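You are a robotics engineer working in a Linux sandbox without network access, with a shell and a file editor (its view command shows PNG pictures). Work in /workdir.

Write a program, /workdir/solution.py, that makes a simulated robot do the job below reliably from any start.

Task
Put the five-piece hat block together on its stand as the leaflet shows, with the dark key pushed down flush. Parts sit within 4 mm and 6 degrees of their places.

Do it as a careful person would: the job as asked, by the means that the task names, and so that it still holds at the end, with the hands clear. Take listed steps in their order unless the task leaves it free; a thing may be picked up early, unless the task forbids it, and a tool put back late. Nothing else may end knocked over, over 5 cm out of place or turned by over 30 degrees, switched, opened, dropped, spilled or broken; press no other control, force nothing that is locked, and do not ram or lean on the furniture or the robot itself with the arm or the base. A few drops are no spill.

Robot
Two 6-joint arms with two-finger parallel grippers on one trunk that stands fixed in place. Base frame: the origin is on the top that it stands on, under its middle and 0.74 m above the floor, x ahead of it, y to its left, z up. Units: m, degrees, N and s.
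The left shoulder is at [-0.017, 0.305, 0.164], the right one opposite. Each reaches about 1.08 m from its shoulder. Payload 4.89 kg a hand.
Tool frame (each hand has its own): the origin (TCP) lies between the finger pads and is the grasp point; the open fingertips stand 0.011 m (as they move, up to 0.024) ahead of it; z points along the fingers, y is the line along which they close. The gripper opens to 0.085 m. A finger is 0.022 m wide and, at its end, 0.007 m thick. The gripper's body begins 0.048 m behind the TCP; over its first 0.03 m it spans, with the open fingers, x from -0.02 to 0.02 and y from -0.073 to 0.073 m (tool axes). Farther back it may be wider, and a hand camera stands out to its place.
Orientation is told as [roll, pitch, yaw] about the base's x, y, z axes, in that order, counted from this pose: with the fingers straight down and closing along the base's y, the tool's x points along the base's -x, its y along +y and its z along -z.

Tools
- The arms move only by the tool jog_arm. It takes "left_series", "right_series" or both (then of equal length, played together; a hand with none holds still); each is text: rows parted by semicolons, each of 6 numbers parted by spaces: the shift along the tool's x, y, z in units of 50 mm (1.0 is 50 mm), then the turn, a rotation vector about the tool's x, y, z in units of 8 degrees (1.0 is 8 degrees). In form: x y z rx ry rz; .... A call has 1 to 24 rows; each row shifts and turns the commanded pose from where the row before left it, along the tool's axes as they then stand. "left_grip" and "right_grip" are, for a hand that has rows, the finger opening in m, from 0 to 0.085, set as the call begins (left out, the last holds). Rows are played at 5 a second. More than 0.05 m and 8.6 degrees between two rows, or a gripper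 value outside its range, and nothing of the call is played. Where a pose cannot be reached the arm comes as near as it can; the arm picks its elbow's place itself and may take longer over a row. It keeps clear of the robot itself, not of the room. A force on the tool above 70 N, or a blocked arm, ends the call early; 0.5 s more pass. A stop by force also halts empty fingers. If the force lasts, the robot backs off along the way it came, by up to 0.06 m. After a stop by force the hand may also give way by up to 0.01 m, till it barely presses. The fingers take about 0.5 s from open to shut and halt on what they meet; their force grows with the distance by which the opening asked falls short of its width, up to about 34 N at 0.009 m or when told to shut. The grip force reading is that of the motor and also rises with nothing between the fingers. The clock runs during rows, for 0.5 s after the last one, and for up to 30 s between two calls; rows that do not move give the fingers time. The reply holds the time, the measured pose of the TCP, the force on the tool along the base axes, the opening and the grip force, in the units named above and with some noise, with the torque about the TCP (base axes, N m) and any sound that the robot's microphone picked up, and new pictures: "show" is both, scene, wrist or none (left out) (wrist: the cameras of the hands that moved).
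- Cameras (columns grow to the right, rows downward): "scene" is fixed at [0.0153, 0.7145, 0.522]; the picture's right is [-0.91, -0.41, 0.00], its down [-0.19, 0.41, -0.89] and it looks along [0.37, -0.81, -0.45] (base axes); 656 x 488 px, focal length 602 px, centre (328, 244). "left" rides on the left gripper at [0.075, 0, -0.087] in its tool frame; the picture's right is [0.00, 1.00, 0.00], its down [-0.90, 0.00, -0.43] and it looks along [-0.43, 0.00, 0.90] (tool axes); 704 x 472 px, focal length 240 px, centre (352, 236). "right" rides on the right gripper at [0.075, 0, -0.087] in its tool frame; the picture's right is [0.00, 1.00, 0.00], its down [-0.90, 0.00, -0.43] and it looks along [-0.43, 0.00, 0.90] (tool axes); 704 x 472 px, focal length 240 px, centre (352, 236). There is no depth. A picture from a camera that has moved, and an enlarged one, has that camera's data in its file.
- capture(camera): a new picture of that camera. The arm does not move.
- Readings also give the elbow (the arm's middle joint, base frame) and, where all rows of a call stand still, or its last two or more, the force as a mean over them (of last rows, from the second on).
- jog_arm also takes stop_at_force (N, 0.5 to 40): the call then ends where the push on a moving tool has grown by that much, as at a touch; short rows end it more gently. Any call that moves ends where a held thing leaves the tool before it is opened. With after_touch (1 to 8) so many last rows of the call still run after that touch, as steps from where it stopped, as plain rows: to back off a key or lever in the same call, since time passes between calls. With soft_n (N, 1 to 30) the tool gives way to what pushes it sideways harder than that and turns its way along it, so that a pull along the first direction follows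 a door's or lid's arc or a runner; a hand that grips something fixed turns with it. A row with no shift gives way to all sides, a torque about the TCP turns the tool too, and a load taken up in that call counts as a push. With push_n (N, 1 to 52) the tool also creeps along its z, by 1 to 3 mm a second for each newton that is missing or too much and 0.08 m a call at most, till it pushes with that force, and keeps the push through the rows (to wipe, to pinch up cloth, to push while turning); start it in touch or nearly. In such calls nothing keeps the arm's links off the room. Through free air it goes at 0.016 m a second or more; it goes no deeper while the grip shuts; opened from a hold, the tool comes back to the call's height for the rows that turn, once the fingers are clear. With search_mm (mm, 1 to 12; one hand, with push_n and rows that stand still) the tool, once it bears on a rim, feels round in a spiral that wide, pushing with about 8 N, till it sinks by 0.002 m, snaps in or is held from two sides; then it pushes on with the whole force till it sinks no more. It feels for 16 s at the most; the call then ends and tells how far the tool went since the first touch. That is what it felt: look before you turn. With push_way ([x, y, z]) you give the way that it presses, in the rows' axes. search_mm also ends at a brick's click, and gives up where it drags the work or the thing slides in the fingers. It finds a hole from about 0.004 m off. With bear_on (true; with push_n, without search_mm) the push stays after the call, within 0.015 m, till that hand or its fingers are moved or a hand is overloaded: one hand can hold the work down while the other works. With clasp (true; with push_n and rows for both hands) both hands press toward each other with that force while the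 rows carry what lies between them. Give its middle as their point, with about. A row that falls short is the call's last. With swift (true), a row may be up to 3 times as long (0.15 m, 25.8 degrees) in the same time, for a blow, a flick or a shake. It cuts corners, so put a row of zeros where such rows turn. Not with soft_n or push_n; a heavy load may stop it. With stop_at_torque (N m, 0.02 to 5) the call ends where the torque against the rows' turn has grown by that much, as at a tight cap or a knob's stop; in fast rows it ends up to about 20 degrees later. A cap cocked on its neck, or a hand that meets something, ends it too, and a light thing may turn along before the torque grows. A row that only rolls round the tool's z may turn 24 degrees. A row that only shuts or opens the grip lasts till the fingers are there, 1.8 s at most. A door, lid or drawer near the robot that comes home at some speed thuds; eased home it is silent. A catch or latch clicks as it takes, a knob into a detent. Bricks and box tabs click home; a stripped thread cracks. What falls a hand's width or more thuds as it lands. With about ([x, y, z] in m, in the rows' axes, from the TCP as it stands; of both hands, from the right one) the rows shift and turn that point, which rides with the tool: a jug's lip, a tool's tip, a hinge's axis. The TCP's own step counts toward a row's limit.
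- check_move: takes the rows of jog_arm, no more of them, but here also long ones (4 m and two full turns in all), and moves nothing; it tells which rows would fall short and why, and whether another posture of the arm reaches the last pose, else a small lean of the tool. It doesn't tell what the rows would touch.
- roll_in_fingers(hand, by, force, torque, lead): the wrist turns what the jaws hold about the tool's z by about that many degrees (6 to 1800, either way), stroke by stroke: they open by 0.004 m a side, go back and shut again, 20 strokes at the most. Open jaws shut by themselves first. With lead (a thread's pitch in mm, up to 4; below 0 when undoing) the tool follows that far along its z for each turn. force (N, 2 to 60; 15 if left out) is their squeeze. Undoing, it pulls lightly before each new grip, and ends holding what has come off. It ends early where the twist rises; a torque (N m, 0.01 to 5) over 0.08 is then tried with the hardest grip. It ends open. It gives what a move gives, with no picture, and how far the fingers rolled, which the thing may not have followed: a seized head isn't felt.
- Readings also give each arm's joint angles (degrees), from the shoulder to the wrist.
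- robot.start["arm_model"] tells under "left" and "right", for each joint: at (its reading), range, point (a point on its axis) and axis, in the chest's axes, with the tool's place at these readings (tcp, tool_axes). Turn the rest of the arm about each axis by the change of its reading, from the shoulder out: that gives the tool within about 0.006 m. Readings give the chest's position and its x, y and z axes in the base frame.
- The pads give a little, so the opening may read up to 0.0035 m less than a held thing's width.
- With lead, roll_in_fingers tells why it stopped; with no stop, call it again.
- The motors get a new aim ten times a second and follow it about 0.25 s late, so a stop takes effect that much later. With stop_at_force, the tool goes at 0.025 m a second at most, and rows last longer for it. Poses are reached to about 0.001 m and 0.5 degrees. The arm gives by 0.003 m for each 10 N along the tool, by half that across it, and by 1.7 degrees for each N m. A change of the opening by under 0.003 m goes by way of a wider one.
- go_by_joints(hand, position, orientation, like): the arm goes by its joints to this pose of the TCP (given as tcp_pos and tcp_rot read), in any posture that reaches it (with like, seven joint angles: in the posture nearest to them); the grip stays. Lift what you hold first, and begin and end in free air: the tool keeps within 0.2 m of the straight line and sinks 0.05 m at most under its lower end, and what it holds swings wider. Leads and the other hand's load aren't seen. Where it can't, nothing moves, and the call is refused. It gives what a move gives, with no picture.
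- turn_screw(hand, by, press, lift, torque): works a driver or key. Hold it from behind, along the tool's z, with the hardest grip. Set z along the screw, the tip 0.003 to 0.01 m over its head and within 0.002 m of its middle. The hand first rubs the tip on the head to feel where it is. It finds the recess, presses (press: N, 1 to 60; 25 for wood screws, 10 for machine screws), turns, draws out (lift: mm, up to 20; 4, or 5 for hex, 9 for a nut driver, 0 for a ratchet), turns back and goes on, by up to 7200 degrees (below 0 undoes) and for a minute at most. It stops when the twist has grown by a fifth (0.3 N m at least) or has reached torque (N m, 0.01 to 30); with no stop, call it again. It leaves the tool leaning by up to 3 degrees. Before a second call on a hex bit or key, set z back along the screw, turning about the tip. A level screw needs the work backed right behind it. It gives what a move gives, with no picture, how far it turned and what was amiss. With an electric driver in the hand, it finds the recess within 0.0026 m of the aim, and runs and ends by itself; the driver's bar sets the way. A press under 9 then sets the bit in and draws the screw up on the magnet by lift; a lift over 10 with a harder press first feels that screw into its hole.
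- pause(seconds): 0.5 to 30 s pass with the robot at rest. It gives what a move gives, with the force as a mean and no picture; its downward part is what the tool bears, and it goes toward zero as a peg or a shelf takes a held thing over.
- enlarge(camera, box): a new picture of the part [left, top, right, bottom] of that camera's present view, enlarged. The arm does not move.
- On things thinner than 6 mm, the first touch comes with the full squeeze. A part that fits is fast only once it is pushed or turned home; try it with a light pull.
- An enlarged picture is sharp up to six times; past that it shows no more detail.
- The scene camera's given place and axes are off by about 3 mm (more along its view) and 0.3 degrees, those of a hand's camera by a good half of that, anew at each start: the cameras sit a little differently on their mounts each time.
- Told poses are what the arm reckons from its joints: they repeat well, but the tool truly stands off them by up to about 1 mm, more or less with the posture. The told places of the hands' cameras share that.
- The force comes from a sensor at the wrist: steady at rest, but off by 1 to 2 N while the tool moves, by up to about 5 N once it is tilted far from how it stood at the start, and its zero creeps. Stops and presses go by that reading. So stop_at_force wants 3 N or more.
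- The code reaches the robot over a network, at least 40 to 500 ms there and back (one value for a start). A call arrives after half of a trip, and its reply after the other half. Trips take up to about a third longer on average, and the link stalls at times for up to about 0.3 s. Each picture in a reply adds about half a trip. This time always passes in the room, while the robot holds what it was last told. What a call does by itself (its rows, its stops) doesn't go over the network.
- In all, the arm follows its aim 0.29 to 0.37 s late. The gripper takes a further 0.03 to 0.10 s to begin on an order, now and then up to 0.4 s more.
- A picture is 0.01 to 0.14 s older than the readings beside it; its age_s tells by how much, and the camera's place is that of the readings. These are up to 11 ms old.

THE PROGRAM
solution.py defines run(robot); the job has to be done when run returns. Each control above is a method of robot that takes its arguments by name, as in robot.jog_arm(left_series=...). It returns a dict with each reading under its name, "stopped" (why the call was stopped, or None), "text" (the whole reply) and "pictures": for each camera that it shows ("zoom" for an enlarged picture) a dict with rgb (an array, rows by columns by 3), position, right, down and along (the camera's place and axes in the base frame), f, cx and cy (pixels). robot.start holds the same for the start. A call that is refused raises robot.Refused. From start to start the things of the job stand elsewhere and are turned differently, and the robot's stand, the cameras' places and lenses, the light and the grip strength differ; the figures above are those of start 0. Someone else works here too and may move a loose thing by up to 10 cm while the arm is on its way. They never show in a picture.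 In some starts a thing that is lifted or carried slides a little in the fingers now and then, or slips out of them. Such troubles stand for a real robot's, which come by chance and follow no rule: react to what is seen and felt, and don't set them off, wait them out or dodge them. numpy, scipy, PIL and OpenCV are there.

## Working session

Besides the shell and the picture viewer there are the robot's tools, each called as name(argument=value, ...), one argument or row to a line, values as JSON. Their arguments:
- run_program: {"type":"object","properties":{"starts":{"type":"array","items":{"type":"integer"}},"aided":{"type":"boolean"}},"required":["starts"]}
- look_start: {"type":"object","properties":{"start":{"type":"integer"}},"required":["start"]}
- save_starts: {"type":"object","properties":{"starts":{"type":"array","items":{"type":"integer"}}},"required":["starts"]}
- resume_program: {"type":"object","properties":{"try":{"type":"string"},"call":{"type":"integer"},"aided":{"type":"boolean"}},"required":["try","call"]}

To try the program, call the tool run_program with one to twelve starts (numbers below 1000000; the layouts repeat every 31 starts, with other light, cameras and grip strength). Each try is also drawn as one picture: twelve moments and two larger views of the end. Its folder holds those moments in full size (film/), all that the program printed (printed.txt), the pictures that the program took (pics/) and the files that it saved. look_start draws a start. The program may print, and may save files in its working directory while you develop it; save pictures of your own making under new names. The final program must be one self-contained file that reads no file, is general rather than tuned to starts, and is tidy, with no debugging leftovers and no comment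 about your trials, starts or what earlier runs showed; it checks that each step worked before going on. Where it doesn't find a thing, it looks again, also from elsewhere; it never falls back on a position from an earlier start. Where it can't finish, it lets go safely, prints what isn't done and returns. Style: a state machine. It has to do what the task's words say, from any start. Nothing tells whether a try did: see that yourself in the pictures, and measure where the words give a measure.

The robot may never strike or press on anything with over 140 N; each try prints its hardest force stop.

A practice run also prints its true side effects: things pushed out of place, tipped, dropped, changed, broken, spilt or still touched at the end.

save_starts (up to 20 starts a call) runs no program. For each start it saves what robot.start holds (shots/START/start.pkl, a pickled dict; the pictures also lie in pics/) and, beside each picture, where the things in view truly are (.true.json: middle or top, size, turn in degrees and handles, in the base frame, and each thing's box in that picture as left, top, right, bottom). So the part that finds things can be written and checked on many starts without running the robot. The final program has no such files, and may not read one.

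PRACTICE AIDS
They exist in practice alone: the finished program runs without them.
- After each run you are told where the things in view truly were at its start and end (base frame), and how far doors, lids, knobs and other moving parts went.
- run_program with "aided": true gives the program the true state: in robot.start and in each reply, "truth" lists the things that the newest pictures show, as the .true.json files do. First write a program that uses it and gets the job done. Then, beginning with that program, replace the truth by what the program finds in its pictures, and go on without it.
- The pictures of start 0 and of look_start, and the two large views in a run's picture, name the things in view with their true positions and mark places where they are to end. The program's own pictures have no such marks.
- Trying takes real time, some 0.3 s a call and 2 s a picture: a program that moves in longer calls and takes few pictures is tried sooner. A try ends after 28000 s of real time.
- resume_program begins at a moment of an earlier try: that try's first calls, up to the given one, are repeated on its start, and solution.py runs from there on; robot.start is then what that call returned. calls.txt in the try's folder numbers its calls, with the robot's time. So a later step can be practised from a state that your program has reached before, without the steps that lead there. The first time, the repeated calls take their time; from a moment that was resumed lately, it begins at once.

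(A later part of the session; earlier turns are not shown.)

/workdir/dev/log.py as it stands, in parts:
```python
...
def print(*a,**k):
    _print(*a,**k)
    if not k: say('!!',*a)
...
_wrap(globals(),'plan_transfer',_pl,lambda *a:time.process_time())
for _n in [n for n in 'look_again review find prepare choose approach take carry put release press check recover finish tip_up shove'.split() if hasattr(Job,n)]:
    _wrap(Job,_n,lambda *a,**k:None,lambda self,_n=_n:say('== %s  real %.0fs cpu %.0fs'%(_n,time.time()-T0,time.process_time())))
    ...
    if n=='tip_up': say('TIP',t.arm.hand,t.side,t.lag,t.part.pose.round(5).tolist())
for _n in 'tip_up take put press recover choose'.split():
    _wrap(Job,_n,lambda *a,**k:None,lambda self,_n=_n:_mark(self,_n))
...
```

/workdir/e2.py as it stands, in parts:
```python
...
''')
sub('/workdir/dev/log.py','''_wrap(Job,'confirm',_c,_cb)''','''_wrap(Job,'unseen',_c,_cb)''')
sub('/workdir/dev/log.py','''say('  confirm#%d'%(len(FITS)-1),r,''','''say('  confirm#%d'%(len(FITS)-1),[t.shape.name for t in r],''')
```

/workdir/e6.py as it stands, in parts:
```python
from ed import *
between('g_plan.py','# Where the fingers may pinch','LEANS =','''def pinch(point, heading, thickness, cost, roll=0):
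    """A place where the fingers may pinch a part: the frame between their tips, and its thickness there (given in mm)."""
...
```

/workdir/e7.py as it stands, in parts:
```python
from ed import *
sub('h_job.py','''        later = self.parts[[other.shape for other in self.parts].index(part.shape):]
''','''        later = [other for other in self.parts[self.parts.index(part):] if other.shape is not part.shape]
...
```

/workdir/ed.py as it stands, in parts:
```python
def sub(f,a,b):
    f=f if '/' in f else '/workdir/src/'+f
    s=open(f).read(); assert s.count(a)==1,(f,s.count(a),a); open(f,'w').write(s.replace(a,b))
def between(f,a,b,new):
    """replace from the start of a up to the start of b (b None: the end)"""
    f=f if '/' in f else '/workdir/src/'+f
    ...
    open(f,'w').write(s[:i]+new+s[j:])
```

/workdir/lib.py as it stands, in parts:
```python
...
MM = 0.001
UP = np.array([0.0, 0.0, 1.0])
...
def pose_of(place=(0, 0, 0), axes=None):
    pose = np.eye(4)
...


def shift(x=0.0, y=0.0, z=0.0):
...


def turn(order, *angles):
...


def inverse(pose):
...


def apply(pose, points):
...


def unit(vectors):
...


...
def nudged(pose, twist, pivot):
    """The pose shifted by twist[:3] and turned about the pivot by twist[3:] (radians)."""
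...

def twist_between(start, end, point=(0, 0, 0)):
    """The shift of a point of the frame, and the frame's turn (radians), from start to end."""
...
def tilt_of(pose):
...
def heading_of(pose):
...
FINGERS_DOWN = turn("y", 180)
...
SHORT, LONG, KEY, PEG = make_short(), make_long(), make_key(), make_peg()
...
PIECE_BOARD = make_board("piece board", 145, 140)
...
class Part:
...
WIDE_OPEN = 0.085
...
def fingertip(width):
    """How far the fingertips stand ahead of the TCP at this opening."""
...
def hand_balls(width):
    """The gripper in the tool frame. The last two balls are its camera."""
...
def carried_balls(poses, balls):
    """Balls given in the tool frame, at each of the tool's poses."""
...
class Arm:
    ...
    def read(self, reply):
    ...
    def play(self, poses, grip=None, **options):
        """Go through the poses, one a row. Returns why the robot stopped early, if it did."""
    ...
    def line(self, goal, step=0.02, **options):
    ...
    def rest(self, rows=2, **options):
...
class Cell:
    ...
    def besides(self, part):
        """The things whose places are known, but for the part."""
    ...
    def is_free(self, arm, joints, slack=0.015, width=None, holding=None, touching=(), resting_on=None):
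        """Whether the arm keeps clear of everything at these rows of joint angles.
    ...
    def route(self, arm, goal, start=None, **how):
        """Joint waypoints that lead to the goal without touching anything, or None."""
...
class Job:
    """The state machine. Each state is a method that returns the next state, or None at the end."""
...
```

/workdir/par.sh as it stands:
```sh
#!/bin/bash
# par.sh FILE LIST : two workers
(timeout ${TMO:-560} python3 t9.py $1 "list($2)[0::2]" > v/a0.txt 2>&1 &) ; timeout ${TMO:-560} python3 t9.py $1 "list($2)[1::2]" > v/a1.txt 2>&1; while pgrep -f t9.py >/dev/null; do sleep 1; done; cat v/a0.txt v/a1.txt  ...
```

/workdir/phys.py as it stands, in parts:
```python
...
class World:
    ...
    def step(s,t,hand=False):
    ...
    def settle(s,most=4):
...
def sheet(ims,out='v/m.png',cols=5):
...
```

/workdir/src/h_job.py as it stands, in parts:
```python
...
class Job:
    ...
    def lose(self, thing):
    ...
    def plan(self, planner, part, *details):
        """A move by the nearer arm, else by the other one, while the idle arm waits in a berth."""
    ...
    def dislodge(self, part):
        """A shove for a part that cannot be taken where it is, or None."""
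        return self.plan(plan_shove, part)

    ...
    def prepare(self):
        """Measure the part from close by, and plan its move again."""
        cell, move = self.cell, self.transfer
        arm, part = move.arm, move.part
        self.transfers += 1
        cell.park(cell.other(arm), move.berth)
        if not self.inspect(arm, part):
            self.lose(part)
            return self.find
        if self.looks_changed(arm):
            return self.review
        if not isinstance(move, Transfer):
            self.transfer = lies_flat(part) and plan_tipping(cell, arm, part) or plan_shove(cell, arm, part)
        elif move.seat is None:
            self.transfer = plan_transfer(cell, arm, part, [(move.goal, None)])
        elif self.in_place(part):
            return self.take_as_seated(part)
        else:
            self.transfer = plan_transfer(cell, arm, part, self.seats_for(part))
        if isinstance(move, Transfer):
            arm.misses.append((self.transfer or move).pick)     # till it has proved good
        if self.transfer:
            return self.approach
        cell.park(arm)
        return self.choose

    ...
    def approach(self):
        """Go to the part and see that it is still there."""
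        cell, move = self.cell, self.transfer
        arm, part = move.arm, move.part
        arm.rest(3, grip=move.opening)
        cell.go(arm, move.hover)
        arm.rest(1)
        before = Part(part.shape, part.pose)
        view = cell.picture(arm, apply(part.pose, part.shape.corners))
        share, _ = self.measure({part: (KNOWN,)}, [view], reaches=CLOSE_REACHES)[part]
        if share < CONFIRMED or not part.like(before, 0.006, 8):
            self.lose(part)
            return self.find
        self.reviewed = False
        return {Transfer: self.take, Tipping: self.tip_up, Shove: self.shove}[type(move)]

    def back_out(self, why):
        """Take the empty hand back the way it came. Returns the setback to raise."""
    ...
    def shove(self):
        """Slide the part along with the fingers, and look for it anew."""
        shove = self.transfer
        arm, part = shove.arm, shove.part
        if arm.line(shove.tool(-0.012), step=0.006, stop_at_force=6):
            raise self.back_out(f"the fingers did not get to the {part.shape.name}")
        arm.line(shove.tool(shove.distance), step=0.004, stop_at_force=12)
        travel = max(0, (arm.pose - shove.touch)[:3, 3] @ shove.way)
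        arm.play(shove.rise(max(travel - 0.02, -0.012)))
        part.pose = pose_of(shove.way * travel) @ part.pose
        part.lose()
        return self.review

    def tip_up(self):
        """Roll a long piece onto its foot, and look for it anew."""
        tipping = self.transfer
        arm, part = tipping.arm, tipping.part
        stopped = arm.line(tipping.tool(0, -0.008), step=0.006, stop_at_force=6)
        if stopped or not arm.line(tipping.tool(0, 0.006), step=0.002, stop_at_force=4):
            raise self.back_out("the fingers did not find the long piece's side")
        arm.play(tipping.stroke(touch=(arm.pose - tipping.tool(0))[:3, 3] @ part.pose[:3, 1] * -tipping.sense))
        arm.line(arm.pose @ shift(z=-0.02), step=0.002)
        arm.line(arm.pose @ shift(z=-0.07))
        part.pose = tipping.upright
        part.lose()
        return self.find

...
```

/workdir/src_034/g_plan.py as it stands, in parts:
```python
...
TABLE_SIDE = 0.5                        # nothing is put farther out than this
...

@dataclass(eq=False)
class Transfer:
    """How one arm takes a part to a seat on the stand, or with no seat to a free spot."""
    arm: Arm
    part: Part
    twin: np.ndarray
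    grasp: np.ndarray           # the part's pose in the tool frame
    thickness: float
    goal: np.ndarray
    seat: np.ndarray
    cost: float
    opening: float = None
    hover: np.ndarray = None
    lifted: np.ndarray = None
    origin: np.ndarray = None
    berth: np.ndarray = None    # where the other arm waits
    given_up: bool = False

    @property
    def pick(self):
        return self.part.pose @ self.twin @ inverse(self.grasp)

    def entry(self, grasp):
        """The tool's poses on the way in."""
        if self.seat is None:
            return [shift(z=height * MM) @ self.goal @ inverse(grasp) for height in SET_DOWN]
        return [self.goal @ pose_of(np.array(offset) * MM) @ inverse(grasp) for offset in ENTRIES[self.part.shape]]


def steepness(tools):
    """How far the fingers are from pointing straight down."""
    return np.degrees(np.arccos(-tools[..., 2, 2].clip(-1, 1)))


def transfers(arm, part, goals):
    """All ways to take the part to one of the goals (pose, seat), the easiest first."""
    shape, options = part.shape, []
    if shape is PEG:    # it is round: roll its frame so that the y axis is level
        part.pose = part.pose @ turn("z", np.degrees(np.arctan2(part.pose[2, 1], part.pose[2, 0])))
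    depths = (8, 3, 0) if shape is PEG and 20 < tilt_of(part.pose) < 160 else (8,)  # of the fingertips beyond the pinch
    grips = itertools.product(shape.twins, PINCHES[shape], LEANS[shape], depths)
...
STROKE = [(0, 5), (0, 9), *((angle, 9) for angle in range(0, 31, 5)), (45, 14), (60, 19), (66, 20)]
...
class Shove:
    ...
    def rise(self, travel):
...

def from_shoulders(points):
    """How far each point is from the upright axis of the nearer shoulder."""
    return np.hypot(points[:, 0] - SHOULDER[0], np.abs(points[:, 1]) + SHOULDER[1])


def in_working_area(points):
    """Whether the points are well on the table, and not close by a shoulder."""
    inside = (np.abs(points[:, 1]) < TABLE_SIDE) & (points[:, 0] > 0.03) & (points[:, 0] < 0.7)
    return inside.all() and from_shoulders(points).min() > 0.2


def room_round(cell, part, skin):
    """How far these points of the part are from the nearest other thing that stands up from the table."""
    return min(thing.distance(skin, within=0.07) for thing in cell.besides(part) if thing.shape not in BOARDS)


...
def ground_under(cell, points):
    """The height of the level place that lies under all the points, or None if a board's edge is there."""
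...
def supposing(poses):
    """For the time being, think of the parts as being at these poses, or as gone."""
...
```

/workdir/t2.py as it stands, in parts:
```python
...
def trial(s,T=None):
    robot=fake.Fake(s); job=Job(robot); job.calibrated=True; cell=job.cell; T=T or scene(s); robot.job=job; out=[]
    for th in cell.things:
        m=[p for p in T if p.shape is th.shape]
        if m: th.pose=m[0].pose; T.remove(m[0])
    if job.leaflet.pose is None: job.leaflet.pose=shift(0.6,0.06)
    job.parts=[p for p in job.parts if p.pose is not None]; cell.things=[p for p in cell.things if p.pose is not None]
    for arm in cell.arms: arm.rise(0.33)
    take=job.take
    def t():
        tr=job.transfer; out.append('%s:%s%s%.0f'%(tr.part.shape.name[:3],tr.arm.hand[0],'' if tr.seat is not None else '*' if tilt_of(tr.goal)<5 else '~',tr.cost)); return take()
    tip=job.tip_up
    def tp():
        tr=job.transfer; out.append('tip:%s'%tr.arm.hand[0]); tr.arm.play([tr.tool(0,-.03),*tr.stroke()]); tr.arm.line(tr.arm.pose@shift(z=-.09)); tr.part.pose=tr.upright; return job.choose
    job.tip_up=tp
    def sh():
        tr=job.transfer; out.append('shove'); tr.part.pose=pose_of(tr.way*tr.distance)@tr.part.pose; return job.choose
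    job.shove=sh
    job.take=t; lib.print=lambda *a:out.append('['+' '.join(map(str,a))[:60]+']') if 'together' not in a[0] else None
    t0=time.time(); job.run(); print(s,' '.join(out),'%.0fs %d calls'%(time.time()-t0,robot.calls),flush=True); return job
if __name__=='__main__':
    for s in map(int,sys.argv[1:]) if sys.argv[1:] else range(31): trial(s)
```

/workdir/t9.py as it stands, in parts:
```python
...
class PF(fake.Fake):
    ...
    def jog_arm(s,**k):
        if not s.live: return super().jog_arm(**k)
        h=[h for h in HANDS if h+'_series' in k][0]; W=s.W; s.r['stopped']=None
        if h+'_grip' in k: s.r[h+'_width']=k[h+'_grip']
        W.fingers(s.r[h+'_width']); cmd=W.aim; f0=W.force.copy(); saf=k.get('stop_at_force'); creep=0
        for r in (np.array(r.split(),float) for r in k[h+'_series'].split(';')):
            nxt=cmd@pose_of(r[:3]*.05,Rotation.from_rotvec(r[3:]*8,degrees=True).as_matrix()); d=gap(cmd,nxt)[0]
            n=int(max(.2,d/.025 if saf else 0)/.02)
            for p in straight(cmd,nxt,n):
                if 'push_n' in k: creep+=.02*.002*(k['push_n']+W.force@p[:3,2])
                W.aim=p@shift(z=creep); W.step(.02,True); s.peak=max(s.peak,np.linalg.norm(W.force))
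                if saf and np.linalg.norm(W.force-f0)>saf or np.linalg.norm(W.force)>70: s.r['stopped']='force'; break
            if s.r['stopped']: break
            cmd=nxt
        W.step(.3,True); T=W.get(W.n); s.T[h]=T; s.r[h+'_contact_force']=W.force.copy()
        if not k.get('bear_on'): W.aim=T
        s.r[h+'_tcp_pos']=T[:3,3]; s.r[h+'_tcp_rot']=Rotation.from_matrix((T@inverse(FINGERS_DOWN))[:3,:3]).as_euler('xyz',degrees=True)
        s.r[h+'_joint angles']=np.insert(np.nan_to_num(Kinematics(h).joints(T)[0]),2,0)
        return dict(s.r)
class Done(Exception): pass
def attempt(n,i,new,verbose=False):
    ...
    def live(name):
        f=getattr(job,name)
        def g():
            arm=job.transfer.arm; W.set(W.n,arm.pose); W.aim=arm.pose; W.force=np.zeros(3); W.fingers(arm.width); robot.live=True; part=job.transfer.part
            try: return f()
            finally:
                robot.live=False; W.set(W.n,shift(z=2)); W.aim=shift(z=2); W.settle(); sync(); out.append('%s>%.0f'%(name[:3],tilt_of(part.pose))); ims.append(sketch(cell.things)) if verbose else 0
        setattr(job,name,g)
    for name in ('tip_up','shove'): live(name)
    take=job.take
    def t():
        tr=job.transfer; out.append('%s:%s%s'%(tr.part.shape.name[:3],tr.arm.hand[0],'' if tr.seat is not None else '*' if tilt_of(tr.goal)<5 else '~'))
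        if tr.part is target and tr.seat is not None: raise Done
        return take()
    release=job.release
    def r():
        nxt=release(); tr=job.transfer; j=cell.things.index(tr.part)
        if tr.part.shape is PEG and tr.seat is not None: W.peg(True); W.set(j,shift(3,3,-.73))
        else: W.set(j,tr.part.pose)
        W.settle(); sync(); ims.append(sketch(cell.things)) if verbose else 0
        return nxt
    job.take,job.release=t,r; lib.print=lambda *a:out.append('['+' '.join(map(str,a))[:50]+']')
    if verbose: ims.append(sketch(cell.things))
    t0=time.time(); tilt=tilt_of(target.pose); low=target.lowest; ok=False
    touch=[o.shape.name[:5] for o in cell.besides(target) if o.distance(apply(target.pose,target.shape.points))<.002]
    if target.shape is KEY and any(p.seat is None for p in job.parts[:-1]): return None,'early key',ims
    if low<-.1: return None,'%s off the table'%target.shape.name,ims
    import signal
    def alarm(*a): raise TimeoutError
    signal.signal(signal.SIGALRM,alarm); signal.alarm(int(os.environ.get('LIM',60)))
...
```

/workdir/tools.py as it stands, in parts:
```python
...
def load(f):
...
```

```bash
cd /workdir && cp -r src src_035b && python3 - <<'E'
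from ed import *
between('g_plan.py','@dataclass(eq=False)\nclass Tipping:','def from_shoulders','''@dataclass(eq=False)
class Tipping:
    """How one arm stands up a long piece that lies or leans on its side, and is too wide to be gripped.

    The fingertips press on its upper side, close to its foot, and roll it over the edge below.
    Angles count from lying flat.
    """
    arm: Arm
    part: Part
    side: int                   # which way round the hand is
    lag: float                  # how far the hand leans toward the crown at first
    opening: float = 0.036
    hover: np.ndarray = None
    berth: np.ndarray = None

    @property
    def sense(self):
        """1 if the piece lies on its flat side, -1 if on its round one."""
        return np.sign(self.part.pose[2, 1])

    @property
    def risen(self):
        return 0 if lies_flat(self.part) else 90 - tilt_of(self.part.pose)

    @property
    def upright(self):
        skid = 0 if self.risen else 0.024
        return pose_of(skid * self.part.pose[:3, 2]) @ self.rolled(90)

    def rolled(self, angle):
        edge = shift(y=0.051 - 0.029 * self.sense)
        return self.part.pose @ edge @ turn("x", self.sense * (self.risen - angle)) @ inverse(edge)

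    def tool(self, angle, depth=0.0):
        """The tool's pose when the piece has rolled so far, with the fingertips so deep in its side."""
        angle = max(angle, self.risen)
        x, z = self.side * UP, np.array([0, -self.sense, 0])
        spot = shift(y=0.050 + (0.028 - depth) * self.sense, z=0.0095)
        corner = shift(x=0.011 * self.side, z=fingertip(self.opening))
        attitude = turn("x", self.sense * (self.lag + 0.58 * angle)) @ pose_of(axes=np.stack([x, np.cross(z, x), z], 1))
        return self.rolled(angle) @ spot @ attitude @ inverse(corner)

    def stroke(self, touch=0.0):
        return [self.tool(angle, touch + depth * MM) for angle, depth in STROKE if not 0 < angle < self.risen]


@dataclass(eq=False)
class Shove:
    """How one arm slides a part over the table from the side, out of a corner or off what props it up."""
    arm: Arm
    part: Part
    way: np.ndarray
    distance: float
    opening: float
    touch: np.ndarray           # the tool's pose as the fingers meet the part
    hover: np.ndarray = None
    berth: np.ndarray = None

    def tool(self, travel):
        return pose_of(self.way * travel) @ self.touch


@dataclass(eq=False)
class Drag:
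    """How one arm slides and turns a long piece that lies on its side, with the fingertips pressed on its top."""
    arm: Arm
    part: Part
    twist: np.ndarray
    touch: np.ndarray
    opening: float = 0.05
    hover: np.ndarray = None
    berth: np.ndarray = None

    def stroke(self, start):
        return [nudged(start, self.twist * share, self.part.centre) for share in np.linspace(0, 1, 24)]


def upward(pose):
    return [shift(z=height) @ pose for height in (0, 0.015, 0.04, 0.07)]


def path_is_free(cell, move, path):
    """Whether the hand can get to the first of these poses and go through the others."""
    joints = move.arm.model.joints(path)
    move.hover = path[0]
    return (cell.is_free(move.arm, joints, slack=0.002, width=move.opening, touching=[move.part])
            and np.abs(np.diff(joints, axis=0)).max() < 30
            and cell.route(move.arm, joints[0], slack=0.008, width=move.opening))


def contact(part, poses, opening):
    """The first of the tool's poses at which the hand, on its way down, would meet the part, or None."""
    descending = carried_balls([shift(z=-0.015 * k) for k in range(4)], hand_balls(opening)).reshape(-1, 4)
    hands = zip(poses, carried_balls(poses, descending))
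    return next((pose for pose, hand in hands if part.distance(hand[:, :3], hand[:, 3]) < 0), None)


def first_of(moves):
    return next(filter(None, moves), None)


def plan_roll(cell, arm, part, level=False):
    """A tipping for which there is room, onto a level place if that is asked for, or None."""
    if part.shape is not LONG or abs(part.pose[2, 0]) > 0.3 or not (lies_flat(part) or 25 < tilt_of(part.pose) < 90):
        return None
    others = [thing for thing in cell.besides(part) if thing.shape is not PIECE_BOARD]
    for lag, side in itertools.product((5, 15, 28), (1, -1)):
        tipping = Tipping(arm, part, side, lag)
        swept = np.vstack([apply(shift(z=0.006) @ pose, LONG.skin) for pose in (tipping.rolled(75), tipping.upright)])
        if tipping.upright[2, 3] > 0.02 or any(thing.distance(swept) < 0.003 for thing in others):
            return None
        if level and ground_under(cell, apply(tipping.upright, LONG.skin)) is None:
            return None
        path = [shift(z=0.06) @ tipping.tool(0), *tipping.stroke()]
        if path_is_free(cell, tipping, path + [path[-1] @ shift(z=-back) for back in (0.03, 0.06, 0.09)]):
            return tipping
    return None


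def slides(cell, part, gaits=((0.015, 0),)):
    """The twists by which the part could slide, as (room gained, twist), the best first.

    gaits: the steps in which it may go, as (distance, turn).
    """
    raised, others, found = shift(z=0.004) @ part.pose, cell.besides(part), []
    skin = apply(raised, part.shape.skin)
    limits = [min(0.001, thing.distance(skin) - 0.002) for thing in others]

    def comfort(points):
        level = ground_under(cell, points[points[:, 2] < points[:, 2].min() + 0.012]) is not None
        return room_round(cell, part, points) + 0.03 * level - astray(points).sum()

    axis, before = unit(part.pose[:3, 2 if 45 < tilt_of(part.pose) < 135 else 0] * (1, 1, 0)), comfort(skin)
    headings = range(0, 360, 180 if part.shape is PEG else 30)      # pushed sideways, the peg would roll away
    for heading, (pace, swivel) in itertools.product(headings, gaits):
        for steps in range(1, 11):
            twist = steps * np.r_[apply(turn("z", heading), axis) * pace, np.radians(swivel) * UP]
            moved = apply(nudged(raised, twist, part.centre), part.shape.skin)
            blocked = any(thing.distance(moved) < limit for thing, limit in zip(others, limits))
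            if blocked or (astray(moved) > astray(skin) + 0.01).any():
                break
            if steps > 1:
                gain = comfort(moved) - before
                found.append((0.002 * steps + 0.01 * bool(heading % 90) + abs(twist[5]) / 100 - gain, gain, twist))
    return [slide[1:] for slide in sorted(found, key=lambda slide: slide[0])]


def shove_by(cell, arm, part, twist):
    """A shove of the part that the hand has room for, or None."""
    way, distance = unit(twist[:3]), np.linalg.norm(twist[:3])
    heights = (0.005,) if part.shape is PEG else (0.016, 0.034, 0.054)
    openings = {LONG: (WIDE_OPEN, 0.03, 0), PEG: (0,)}.get(part.shape, (0.03, 0))
    for height, opening, side in itertools.product(heights, openings, (1, -1)):
        place = part.centre * (1, 1, 0) + UP * (part.lowest + height + fingertip(opening))
        axes = np.stack([side * way, side * np.cross(way, UP), -UP], 1)
        touch = contact(part, [pose_of(place - way * back, axes) for back in np.arange(0.14, 0, -0.002)], opening)
        if touch is not None:
            shove = Shove(arm, part, way, distance, opening, touch)
            stroke = map(shove.tool, np.linspace(0, distance, 12))
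            path = [*upward(shove.tool(-0.012))[::-1], *stroke, *upward(shove.tool(distance - 0.02))]
            if path_is_free(cell, shove, path):
                return shove
    return None


def plan_shove(cell, arm, part):
    """A shove that leaves more room round the part, or None."""
    return first_of(shove_by(cell, arm, part, twist) for gain, twist in slides(cell, part) if gain > 0.005)


def drag_by(cell, arm, part, twist):
    """A drag of the piece that the hand has room for, or None."""
    for heading in heading_of(part.pose) + np.array([90, -90]):
        down = pose_of(part.centre) @ turn("z", heading) @ FINGERS_DOWN
        touch = contact(part, [shift(z=height) @ down for height in np.arange(0.09, 0, -0.002)], Drag.opening)
        drag = Drag(arm, part, twist, touch)
        stroke = drag.stroke(touch)
        if path_is_free(cell, drag, [*upward(touch)[::-1], *stroke, *upward(stroke[-1])]):
            return drag
    return None


def plan_tipping(cell, arm, part):
    """The next move in standing up a long piece that lies flat: the roll, or a drag to where it can be rolled."""
    def drags():
        options = slides(cell, part, ((0.015, 0), (0.013, 6), (0.013, -6), (0.005, 10), (0.005, -10)))
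        for _, twist in options:
            with supposing({part: nudged(part.pose, twist, part.centre)}):
                leads_on = plan_roll(cell, arm, part, level=True)
            yield leads_on and drag_by(cell, arm, part, twist)
        yield plan_roll(cell, arm, part)
        yield from (drag_by(cell, arm, part, twist) for gain, twist in options[:30] if gain > 0.005)

    return plan_roll(cell, arm, part, level=True) or first_of(drags())


def lies_flat(part):
    return part.shape is LONG and abs(part.pose[2, 1]) > 0.97


''')
between('g_plan.py','def in_working_area','def room_round','''def astray(points):
    """How far the points reach out of the working area: at its sides and ends, toward a shoulder or the mast."""
    x, y = points[:, 0], points[:, 1]
    excess = np.abs(y) - TABLE_SIDE, 0.03 - x, x - 0.7, 0.2 - from_shoulders(points), 0.15 - np.hypot(x, y)
    return np.max(excess, 1).clip(0)


''')
sub('h_job.py','''        """A shove for a part that cannot be taken where it is, or None."""
        return self.plan(plan_shove, part)''','''        """A roll or a shove for a part that cannot be taken where it is, or None."""
        return self.plan(plan_roll, part) or self.plan(plan_shove, part)''')
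sub('h_job.py','''            self.transfer = lies_flat(part) and plan_tipping(cell, arm, part) or plan_shove(cell, arm, part)
''','''            planners = (plan_tipping if lies_flat(part) else plan_roll, plan_shove)
            self.transfer = first_of(planner(cell, arm, part) for planner in planners)
''')
sub('h_job.py','{Transfer: self.take, Tipping: self.tip_up, Shove: self.shove}','{Transfer: self.take, Tipping: self.tip_up, Shove: self.shove, Drag: self.drag}')
sub('h_job.py','''        arm.play(shove.rise(max(travel - 0.02, -0.012)))
''','''        arm.play(upward(shove.tool(max(travel - 0.02, -0.012))))
''')
sub('h_job.py','''    def tip_up(self):''','''    def drag(self):
        """Slide a long piece along under the fingertips, and look for it anew."""
        drag = self.transfer
        arm, part = drag.arm, drag.part
        if not arm.line(shift(z=-0.015) @ drag.touch, step=0.004, stop_at_force=4):
            raise self.back_out("the fingers did not find the long piece's side")
        arm.rest(5, push_n=10)
        arm.play(drag.stroke(arm.pose), push_n=10)
        arm.play(upward(arm.pose))
        part.pose = nudged(part.pose, drag.twist, part.centre)
        part.lose()
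        return self.review

    def tip_up(self):''')
s=open('t9.py').read()
s=s.replace("for name in ('tip_up','shove'): live(name)","for name in ('tip_up','shove','drag'): live(name)").replace("lib.print=lambda *a:out.append('['+' '.join(map(str,a))[:50]+']')","lib.print=lambda *a:out.append('NOWAY' if 'no way' in a[0] else '['+' '.join(map(str,a))[:50]+']')")
open('t9.py','w').write(s)
s=open('t2.py').read()
s=s.replace("    job.shove=sh\n","""    job.shove=sh
    def dr():
        tr=job.transfer; out.append('drag'); tr.part.pose=nudged(tr.part.pose,tr.twist,tr.part.centre); return job.choose
    job.drag=dr
""")
open('t2.py','w').write(s)
sub('dev/log.py',"finish tip_up shove'","finish tip_up shove drag'")
sub('dev/log.py',"'tip_up take put press recover choose'","'tip_up drag shove take put press recover choose'")
E
python3 build.py lib && TMO=1500 LIM=60 ./par.sh v/drops1.pkl $(cat v/K.txt) > v/new_long.txt; grep -c " ok " v/new_long.txt;  cat v/new_long.txt | cut -c1-170
```

```text
46
21 L4 ok long  t94 y-1.0 z8 piece | dra>94 tip>0 lon:r  F35 7s
26 L4 ok long  t93 y-0.9 z7 leafl,stand,piece | sho>94 dra>94 tip>0 lon:r  F39 14s
27 L4 ok long  t66 y+0.9 z8 piece,colla | tip>0 lon:r  F32 6s
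29 L4 FAIL long  t94 y-1.0 z8 colla | dra>94 tip>0 TIMEOUT  F35 60s
31 L4 FAIL long  t84 y-0.9 z-0 leafl,piece | NOWAY NOWAY NOWAY NOWAY [Not done, still to be put in place: long piece, ke]  F0 5s
52 L8 FAIL long  t70 y-0.9 z-0 leafl,stand | lon:r NOWAY NOWAY NOWAY NOWAY [Not done, still to be put in place: long piece, ke]  F0 6s
53 L8 FAIL long  t90 y+1.0 z8 piece | dra>90 dra>90 tip>90 tip>90 tip>90 tip>90 tip>90 tip>90 tip>90 tip>90 tip>90 tip>90 tip>90 tip>90 tip>90 dra>90 dra>90 tip>90 tip>90
55 L8 FAIL long  t121 y+0.9 z-0 piece | TIMEOUT  F0 60s
56 L8 -- long piece off the table
57 L8 ok long  t16 y-0.3 z-0 leafl,piece | lon:r  F0 0s
58 L8 ok long  t61 y+0.9 z-0 piece | tip>18 lon:r  F25 4s
59 L8 ok long  t59 y+0.9 z-0 piece,colla | tip>14 lon:r  F37 4s
60 L8 ok long  t65 y+0.9 z-0 piece,colla | tip>22 lon:r  F19 4s
61 L8 ok long  t41 y+0.7 z-0 stand,colla | tip>0 lon:r  F16 9s
84 L11 ok long  t38 y+0.6 z-0  | lon:r* lon:r  F0 5s
86 L11 FAIL long  t90 y+1.0 z8 piece | dra>90 dra>90 dra>90 dra>90 dra>90 dra>90 dra>90 dra>90 dra>90 dra>90 dra>90 dra>90 dra>90 dra>90 dra>90 tip>0 TIMEOUT [('leaflet',
89 L11 ok long  t94 y-1.0 z8 piece | dra>94 dra>94 tip>0 lon:r  F35 11s
91 L11 ok long  t93 y+1.0 z8 stand,piece | dra>90 tip>0 lon:r  F46 11s
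92 L11 ok long  t90 y+1.0 z8 piece | dra>90 tip>0 lon:r  F41 7s
93 L11 ok long  t90 y+1.0 z8 piece | tip>0 lon:r  F52 3s
118 L17 ok long  t90 y+1.0 z8 piece | dra>90 dra>90 tip>0 lon:r  F31 11s
120 L17 ok long  t94 y-1.0 z8 piece | dra>94 dra>94 dra>94 dra>94 dra>94 tip>0 lon:r  F36 27s
121 L17 ok long  t94 y-1.0 z8 piece | dra>94 dra>94 tip>0 lon:r  F36 13s
123 L17 ok long  t90 y+1.0 z8 piece | tip>0 lon:r  F37 5s
125 L17 ok long  t10 y-0.2 z-0 stand,piece | lon:r  F0 1s
127 L17 ok long  t90 y+1.0 z8 piece | dra>90 dra>90 tip>0 lon:r  F45 14s
148 L19 ok long  t90 y+1.0 z-0  | tip>10 lon:r  F45 3s
149 L19 FAIL long  t149 y+0.5 z-0 leafl | lon:r sho>135 NOWAY NOWAY NOWAY NOWAY [Not done, still to be put in place: long piece, ke]  F18 13s
150 L19 ok long  t8 y-0.1 z-0 stand,piece | lon:r  F0 0s
151 L19 ok long  t84 y-1.0 z1 leafl,stand,piece,colla | lon:r tip>8 lon:r  F29 5s
152 L19 FAIL long  t98 y+1.0 z8 colla | tip>90 dra>90 dra>90 dra>90 dra>90 dra>90 dra>90 dra>90 dra>90 lon:r NOWAY NOWAY NOWAY NOWAY [Not done, still to be put in place: 
153 L19 ok long  t90 y+1.0 z-0  | tip>11 lon:r  F44 3s
154 L19 ok long  t94 y-1.0 z8 piece | dra>94 tip>0 lon:r  F34 7s
155 L19 ok long  t94 y-1.0 z8 piece,colla | dra>94 tip>0 lon:r  F34 8s
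156 L19 ok long  t94 y-1.0 z8 piece | dra>94 tip>0 lon:r  F35 8s
180 L23 ok long  t11 y-0.2 z-0 piece | lon:r  F0 0s
181 L23 ok long  t94 y-1.0 z8 piece | dra>94 tip>94 tip>94 dra>94 tip>0 lon:r  F36 16s
184 L23 ok long  t94 y-1.0 z-0  | tip>10 lon:r  F36 4s
185 L23 ok long  t90 y+1.0 z8 piece | tip>0 lon:r  F27 3s
187 L23 FAIL long  t95 y-1.0 z-0 colla | dra>94 dra>94 NOWAY NOWAY NOWAY NOWAY [Not done, still to be put in place: long piece, ke]  F18 17s
189 L23 ok long  t90 y+1.0 z8 piece | tip>0 lon:r  F43 3s
191 L23 ok long  t92 y-1.0 z-0 stand,colla | tip>10 lon:r  F33 4s
212 L26 ok long  t89 y+1.0 z-0 piece | dra>91 dra>91 dra>91 dra>91 dra>91 dra>91 dra>91 dra>91 dra>91 dra>91 dra>91 dra>91 dra>90 tip>0 lon:r [('leaflet', 12)] F45 56s
213 L26 ok long  t94 y-1.0 z8 piece | dra>94 tip>94 tip>94 tip>94 tip>94 tip>94 tip>94 tip>94 dra>94 tip>0 lon:r  F36 28s
214 L26 ok long  t94 y-1.0 z-0  | dra>94 tip>0 lon:r  F35 11s
216 L26 ok long  t9 y-0.1 z-0 piece | lon:l  F0 2s
218 L26 FAIL long  t54 y-0.8 z-0 long ,piece,colla,key | NOWAY NOWAY NOWAY NOWAY [Not done, still to be put in place: long piece, ke]  F0 5s
221 L26 ok long  t90 y+1.0 z8 piece | dra>90 tip>0 lon:r  F45 9s
222 L26 ok long  t66 y-0.9 z8 leafl,piece | tip>0 lon:r  F33 5s
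249 L29 -- long piece off the table
254 L29 ok long  t123 y-0.8 z8 colla,colla | sho>94 dra>94 tip>0 lon:l  F37 14s
276 L30 ok long  t99 y-1.0 z-0 piece | tip>9 lon:r  F33 6s
277 L30 ok long  t90 y+1.0 z8 piece | dra>90 dra>90 tip>0 lon:r  F44 11s
278 L30 ok long  t94 y-1.0 z8 piece | dra>83 tip>0 lon:r  F30 6s
279 L30 ok long  t94 y-1.0 z8 piece | dra>94 tip>0 lon:r  F34 6s
282 L30 ok long  t125 y-0.8 z8 colla,colla | sho>94 dra>94 tip>16 lon:l  F33 15s
283 L30 FAIL long  t69 y-0.9 z-0 leafl,stand,piece | NOWAY NOWAY NOWAY NOWAY [Not done, still to be put in place: long piece, ke]  F0 5s
284 L30 ok long  t90 y+1.0 z8 piece | dra>90 tip>0 lon:r  F27 10s
286 L30 ok long  t90 y+1.0 z8 piece | tip>0 lon:r  F42 3s
```

```bash
cd /workdir && python3 - <<'E'
s=open('t9.py').read()
s=s.replace("""robot.live=True; part=job.transfer.part
""","""robot.live=True; part=job.transfer.part; p0=Part(part.shape,part.pose); tr=job.transfer; robot.trace=[]
""")
s=s.replace("""out.append('%s>%.0f'%(name[:3],tilt_of(part.pose)));""","""out.append('%s%s>%.0f'%(name[:3],'' if not os.environ.get('V') else '(%d,%d %s)'%(tr.side,tr.lag,tr.arm.hand[0]) if name=='tip_up' else '(%s %s/%s %s)'%(tr.arm.hand[0],(np.r_[tr.twist[:2]*1000,tr.twist[5]*57]).round(),(twist_between(p0.pose,part.pose,part.shape.centre)[[0,1,5]]*(1000,1000,57)).round(),robot.trace[-3:]) if name=='drag' else '',tilt_of(part.pose)));""")
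s=s.replace("W.step(.3,True); T=W.get(W.n);","s.trace.append(W.force.round().tolist()); W.step(.3,True); T=W.get(W.n);")
open('t9.py','w').write(s)
E
V=1 LIM=16 python3 t9.py v/drops1.pkl "[53,86,213,152]" | sed 's/ \(dra\|tip\)/\n   \1/g' | cut -c1-170 | head -60
```

```text
53 L8 FAIL long  t90 y+1.0 z8 piece |
   dra(r [ 58. -70. -42.]/[ 52. -64. -27.] [[-0.0, -1.0, 10.0], [-4.0, 5.0, 10.0], [-0.0, -0.0, -18.0]])>90
   dra(r [  6. -25. -12.]/[  4. -19.  -9.] [[0.0, 0.0, 10.0], [-2.0, 4.0, 10.0], [-0.0, -0.0, -18.0]])>90
   tip(1,28 r)>90
   tip(1,28 r)>90 TIMEOUT  F25 16s
86 L11 FAIL long  t90 y+1.0 z8 piece |
   dra(r [-102.  -22.   48.]/[-99. -10.  30.] [[3.0, -1.0, 10.0], [7.0, 1.0, 10.0], [0.0, 0.0, -18.0]])>90
   dra(r [ 49. -16.  24.]/[47. -7.  3.] [[4.0, 3.0, 10.0], [-5.0, 4.0, 10.0], [0.0, 0.0, -18.0]])>90
   dra(r [ -3. -10.  20.]/[ 4. 12. -3.] [[4.0, 3.0, 10.0], [5.0, 2.0, 10.0], [0.0, 0.0, -18.0]])>90 TIMEOUT  F18 16s
213 L26 FAIL long  t94 y-1.0 z8 piece |
   dra(r [-127.   26.   60.]/[-122.   26.   60.] [[1.0, 2.0, 10.0], [7.0, -1.0, 10.0], [-0.0, 0.0, -18.0]])>94
   tip(1,15 r)>94
   tip(1,15 r)>94
   tip(1,15 r)>94
   tip(1,15 r)>94 TIMEOUT  F28 16s
152 L19 FAIL long  t98 y+1.0 z8 colla |
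   tip(1,5 l)>90
   dra(l [ 13. -27.   0.]/[ 10. -24.   1.] [[0.0, -2.0, 10.0], [-2.0, 2.0, 10.0], [-0.0, 0.0, -18.0]])>90
   dra(l [-14.  27.   0.]/[-12.  22.   1.] [[0.0, -1.0, 10.0], [3.0, -5.0, 10.0], [0.0, 0.0, -18.0]])>90
   dra(l [-40. -21.   0.]/[-34. -22.   1.] [[-0.0, -2.0, 10.0], [5.0, 1.0, 10.0], [0.0, 0.0, -18.0]])>90
   dra(l [ 0. 30.  0.]/[ 0. 12.  0.] [[0.0, -0.0, 5.0], [-0.0, -1.0, 10.0]])>90 TIMEOUT  F42 16s
```

```bash
cd /workdir && grep -H "^TIP" runs/*/log.txt | cut -c1-60; ls dev; cat dev/probe.py | head -60; ls runs | grep -v "^03[345]" | tail -40
```

```text
runs/018_start6/log.txt:TIP right 1 5 [[0.99981, 0.00596, -0
runs/018_start6/log.txt:TIP right 1 5 [[0.99986, 0.00201, -0
runs/018_start6/log.txt:TIP right 1 5 [[0.99998, 0.00019, -0
runs/018_start6/log.txt:TIP right 1 5 [[0.99998, -0.00565, 0
runs/018_start6/log.txt:TIP right 1 5 [[1.0, -0.00183, 0.001
runs/018_start6/log.txt:TIP right 1 5 [[0.99999, -0.00452, 0
runs/018_start6/log.txt:TIP right 1 5 [[0.99998, -0.00598, 0
runs/018_start6/log.txt:TIP right 1 15 [[0.99998, -0.00697, 
runs/018_start6/log.txt:TIP right 1 5 [[0.99999, -0.00363, 0
runs/018_start6/log.txt:TIP right 1 15 [[0.99996, -0.00922, 
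runs/018_start6/log.txt:TIP right 1 5 [[0.99994, -0.01073, 0
runs/018_start6/log.txt:TIP right 1 5 [[1.0, 0.00109, 0.0004
runs/018_start6/log.txt:TIP right 1 15 [[0.99996, -0.00903, 
runs/021_start37/log.txt:TIP right 1 5 [[0.99981, 0.00591, -
runs/024_start99/log.txt:TIP right 1 5 [[0.99977, 0.0036, -0
runs/033_start130/log.txt:TIP right 1 5 [[0.99994, -0.00018,
runs/034_start168/log.txt:TIP right 1 5 [[-0.12738, 0.00476,
runs/035_start174/log.txt:TIP right 1 5 [[-0.88062, -0.11168
drop.py
kin0.py
log.py
probe.py
selfc.py
stop.py
survey.py
tip.py
x0.py
POSE=[[0.99977, 0.0036, -0.02119, 0.34774], [-0.0212, 0.00328, -0.99977, -0.36192], [-0.00353, 0.99999, 0.00335, -0.02116], [0.0, 0.0, 0.0, 1.0]]
ROWS=[(0,5),(0,9),(0,9),*((a,9) for a in range(5,31,5)),(45,14),(60,19),(66,20)]
ERR=-0.001
def _tool(self, angle, depth=0.0):
        x, z = self.side * UP, np.array([0, -self.sense, 0])
        spot = shift(y=0.050 + (0.028 - depth) * self.sense, z=0.007+ERR) @ turn("x", self.sense * (self.lag + 0.58 * angle))
        corner = shift(x=0.011 * self.side, z=fingertip(self.opening))
        return self.rolled(angle) @ spot @ pose_of(axes=np.stack([x, np.cross(z, x), z], 1)) @ inverse(corner)
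Tipping.tool=_tool
def run(robot):
    robot.start["pictures"]={h:{"f":240} for h in HANDS}
    job=Job(robot); arm=job.cell.arms[1]
    part=Part(LONG,np.array(POSE))
    def tell(*a):
        r=robot.capture(camera='scene')
        tr=[(x['centre'],x['tilt']) for x in r.get('truth',[]) if 'long' in str(x) and x['centre'][1]<-0.1]
        print(*a,'F',arm.force,'tcp',(arm.pose[:3,3]*1000).round(1),'w',arm.width,tr)
    t=Tipping(arm,part,1,5)
    arm.line(t.tool(0, -0.008), step=0.006, stop_at_force=6); arm.line(t.tool(0, 0.006), step=0.002, stop_at_force=4)
    touch = (arm.pose - t.tool(0))[:3, 3] @ part.pose[:3, 1] * -t.sense
    tell('touch',touch)
    path=[t.tool(a,touch+p*MM) for a,p in ROWS]
    s=arm.play(path)
    tell(s,((arm.pose-path[-1])[:3,3]*1000).round(1))
    arm.line(arm.pose @ shift(z=-0.02), step=0.002)
    tell('back')
    arm.line(arm.pose @ shift(z=-0.07))
    tell('away')
021_start44
021_start47
021_start48
021_start49
021_start52
021_start55
021_start59
022_start64
022_start65
022_start69
022_start70
022_start71
022_start74
022_start76
022_start77
022_start81
022_start82
022_start84
022_start89
023_start64
024_start102
024_start103
024_start104
024_start106
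024_start117
024_start120
024_start121
024_start93
024_start94
024_start97
024_start98
024_start99
025_start64
026_start99
027_start99
028_start99
029_start99
030_start99
031_start99
032_start99
```

```bash
cd /workdir && cat > t33.py <<'E'
from t9 import *
def one(sense,side,lag,dz,mu=.36,trace=False,risen=0):
    R=turn('z',30)@turn('x',90*sense if sense>0 else -94); p=Part(LONG,R); p.pose=pose_of((.35,0,0)-p.centre*(1,1,0))@shift(z=-p.lowest+.0005)@R
    W=World([LONG],[p.pose],mu); W.settle(); p.pose=W.get(0)@shift(z=dz)
    robot=PF(0); job=Job(robot); robot.job=job; robot.W=W; robot.peak=0; robot.trace=[]; arm=job.cell.arms[1]
    t=job.transfer=Tipping(arm,p,side,lag); T=t.hover=shift(z=.03)@t.tool(0); arm.pose=robot.T['right']=T; W.set(W.n,T); W.aim=T; robot.live=True; arm.rest(1,grip=t.opening)
    if trace:
        pl=arm.play
        def play(poses,*a,**k):
            if len(poses)==len(t.stroke()):
                st=W.step; n=[0]
                def step(tt,hand=False):
                    st(tt,hand); n[0]+=1
                    if n[0]%10==0: q=W.get(0); F=turn('z',-30)[:3,:3]@W.force; print(n[0]//10,round(tilt_of(q)),F.round(),(apply(inverse(q),apply(W.get(W.n),(.011*side,0,fingertip(.036))))*1000).round(1))
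                W.step=step
            return pl(poses,*a,**k)
        arm.play=play
    job.tip_up(); W.set(W.n,shift(z=2)); W.settle(); return round(tilt_of(W.get(0)))
if __name__=='__main__':
    for sense in (1,-1):
        for lag in (-5,0,5,10,15,20,28):
            print(sense,lag,[[one(sense,side,lag,dz,mu) for dz in (-.002,0,.002)] for side,mu in ((1,.36),(-1,.36),(1,.45))],flush=True)
E
python3 t33.py; python3 -c "
from t33 import *
print(one(1,1,5,0,trace=True)); print(one(1,1,28,0,trace=True))"
```

```text
1 -5 [[0, 0, 0], [0, 0, 0], [0, 0, 0]]
1 0 [[0, 0, 0], [0, 0, 0], [0, 0, 0]]
1 5 [[0, 0, 0], [0, 0, 0], [0, 0, 0]]
1 10 [[0, 0, 0], [0, 0, 0], [0, 0, 0]]
1 15 [[0, 0, 0], [0, 0, 0], [0, 0, 0]]
1 20 [[0, 0, 0], [0, 0, 0], [0, 0, 0]]
1 28 [[0, 0, 0], [0, 0, 0], [0, 0, 0]]
-1 -5 [[0, 0, 0], [0, 0, 0], [0, 0, 0]]
-1 0 [[0, 0, 0], [0, 0, 0], [0, 0, 0]]
-1 5 [[0, 0, 0], [0, 0, 0], [0, 0, 0]]
-1 10 [[0, 0, 0], [0, 0, 0], [0, 0, 0]]
-1 15 [[0, 0, 0], [0, 0, 0], [0, 0, 0]]
-1 20 [[0, 0, 0], [0, 0, 0], [0, 0, 0]]
-1 28 [[0, 0, 0], [0, 0, 0], [0, 0, 0]]
1 90 [-2.  0. 16.] [ 0.9 78.2 11.2]
2 90 [-3. -2. 28.] [ 0.8 78.1 11.1]
3 90 [-4. -5. 28.] [ 0.8 78.1 11. ]
4 87 [ -3. -10.  28.] [ 0.8 78.1 10.8]
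5 82 [-2. -8. 28.] [ 0.8 78.1 10.7]
6 77 [-2. -5. 29.] [ 0.9 78.1 10.5]
7 73 [-2. -3. 29.] [ 0.9 78.1 10.3]
8 68 [-2.  0. 29.] [ 0.9 78.1 10.2]
9 63 [-2.  3. 29.] [ 0.9 78.1 10. ]
10 47 [-1.  8. 39.] [ 0.8 78.2  9.8]
11 19 [-0. -1.  8.] [ 0.8 78.3 10.6]
12 14 [-0.  0.  2.] [ 0.8 78.3 10.8]
13 6 [-0.  1. -2.] [ 0.8 78.2 18.9]
14 0 [ 0. -0. -1.] [ 0.7 78.2 26.1]
15 0 [ 0. -0. -1.] [ 0.7 79.  27.9]
16 0 [ 0. -0. -1.] [ 0.6 79.7 29.6]
17 0 [ 0. -0. -1.] [ 0.6 80.4 31.3]
18 0 [ 0. -0. -1.] [ 0.5 81.2 32.9]
19 0 [ 0. -0. -1.] [ 0.5 81.9 34.6]
20 0 [ 0. -0. -1.] [ 0.4 82.6 36.3]
21 0 [ 0. -0. -1.] [ 0.4 83.3 38. ]
22 0 [ 0. -0. -1.] [ 0.3 84.1 39.7]
23 0 [ 0. -0. -1.] [ 0.3 84.8 41.3]
24 0 [  0.  -4. -10.] [ 0.2 89.3 51.9]
25 0 [  0.  -4. -10.] [ 0.2 96.1 68.1]
26 0 [  0.  -4. -10.] [  0.2 102.9  84.2]
27 0 [  0.  -4. -10.] [1.000e-01 1.097e+02 1.003e+02]
0
1 90 [-2.  2. 18.] [ 0.9 78.2 11.3]
2 90 [-3. -1. 31.] [ 0.8 78.1 11.3]
3 90 [-4. -5. 30.] [ 0.8 78.1 11.2]
4 87 [ -3. -11.  29.] [ 0.8 78.1 11. ]
5 82 [-2. -8. 29.] [ 0.9 78.1 10.8]
6 78 [-2. -5. 30.] [ 0.9 78.1 10.7]
7 73 [-2. -3. 30.] [ 0.9 78.1 10.5]
8 68 [-2.  0. 31.] [ 0.9 78.1 10.3]
9 63 [-2.  3. 31.] [ 0.9 78.1 10.1]
10 50 [-1. 10. 45.] [ 0.9 78.1 10. ]
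11 20 [-0. -2.  8.] [ 0.9 78.3 10.6]
12 14 [-0.  0.  2.] [ 0.9 78.3 10.7]
13 9 [-0.  1. -2.] [ 0.9 78.2 16.1]
14 4 [ 0.  1. -2.] [ 0.8 78.2 22.2]
15 0 [-0.  1. -2.] [ 0.8 78.1 28. ]
16 0 [ 0.  0. -1.] [ 0.8 78.  30. ]
17 0 [ 0.  0. -1.] [ 0.7 78.  31.9]
18 0 [ 0.  0. -1.] [ 0.7 78.  33.7]
19 0 [ 0.  0. -1.] [ 0.6 78.1 35.5]
20 0 [ 0.  0. -1.] [ 0.5 78.1 37.3]
21 0 [ 0.  0. -1.] [ 0.5 78.1 39.1]
22 0 [ 0.  0. -1.] [ 0.5 78.1 41. ]
23 0 [ 0.  0. -1.] [ 0.4 78.1 42.8]
24 0 [  0.   0. -10.] [ 0.3 78.1 54.3]
25 0 [  0.   0. -11.] [ 0.2 78.1 71.8]
26 0 [  0.   0. -11.] [ 0.1 78.1 89.3]
27 0 [  0.   0. -11.] [1.000e-01 7.800e+01 1.067e+02]
0
```

```bash
cd /workdir && sed -i 's/    opening: float = 0.05$/    opening: float = 0.08/' src/g_plan.py && python3 build.py lib && cat > t34.py <<'E'
from t9 import *
S=pickle.load(open('v/drops1.pkl','rb')); k=int(sys.argv[1])
jog=PF.jog_arm
def j(s,**kw):
    r=jog(s,**kw)
    if s.live and isinstance(s.job.transfer,Tipping): print('   ',[x for x in kw if 'series' not in x],r['stopped'],s.trace[-1],round(tilt_of(s.W.get(S[k][1]))),s.W.get(S[k][1])[:3,3].round(3))
    return r
PF.jog_arm=j
ok,txt,ims=attempt(*S[k][:3],verbose=True); print(txt); sheet(ims[:4],cols=4)
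E
V=1 LIM=14 python3 t34.py 213 | head -24
```

```text
    ['stop_at_force'] None [0.0, 0.0, 3.0] 94 [ 0.204 -0.133  0.09 ]
    ['stop_at_force'] force [-2.0, -1.0, 4.0] 93 [ 0.204 -0.133  0.089]
    [] None [1.0, 0.0, 2.0] 94 [ 0.204 -0.13   0.09 ]
    [] None [0.0, 0.0, -1.0] 94 [ 0.204 -0.13   0.09 ]
    [] None [1.0, 1.0, -10.0] 94 [ 0.204 -0.13   0.09 ]
    ['stop_at_force'] None [0.0, 0.0, 3.0] 94 [ 0.204 -0.13   0.09 ]
    ['stop_at_force'] force [-2.0, -1.0, 4.0] 93 [ 0.204 -0.131  0.089]
    [] None [1.0, 0.0, 2.0] 94 [ 0.205 -0.128  0.09 ]
    [] None [0.0, 0.0, -1.0] 94 [ 0.204 -0.128  0.09 ]
    [] None [1.0, 1.0, -10.0] 94 [ 0.205 -0.128  0.09 ]
    ['stop_at_force'] None [0.0, 0.0, 3.0] 94 [ 0.205 -0.128  0.09 ]
    ['stop_at_force'] force [-1.0, -1.0, 4.0] 93 [ 0.204 -0.128  0.089]
    [] None [1.0, 0.0, 2.0] 94 [ 0.206 -0.127  0.09 ]
    [] None [0.0, 0.0, -1.0] 94 [ 0.206 -0.127  0.09 ]
    [] None [1.0, 1.0, -10.0] 94 [ 0.206 -0.127  0.09 ]
    ['stop_at_force'] None [0.0, 0.0, 3.0] 94 [ 0.206 -0.127  0.09 ]
    ['stop_at_force'] force [-1.0, -1.0, 4.0] 93 [ 0.205 -0.127  0.089]
    [] None [1.0, 0.0, 2.0] 94 [ 0.207 -0.125  0.09 ]
    [] None [0.0, 0.0, -1.0] 94 [ 0.207 -0.125  0.09 ]
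long  t94 y-1.0 z8 piece | dra(r [-127.   26.   60.]/[-122.   26.   60.] [[0.0, 1.0, 10.0], [7.0, -1.0, 10.0], [-0.0, 0.0, -18.0]])>94 tip(1,15 r)>94 tip(1,15 r)>94 tip(1,15 r)>94 tip(1,15 r)>94 TIMEOUT  F27 14s
```

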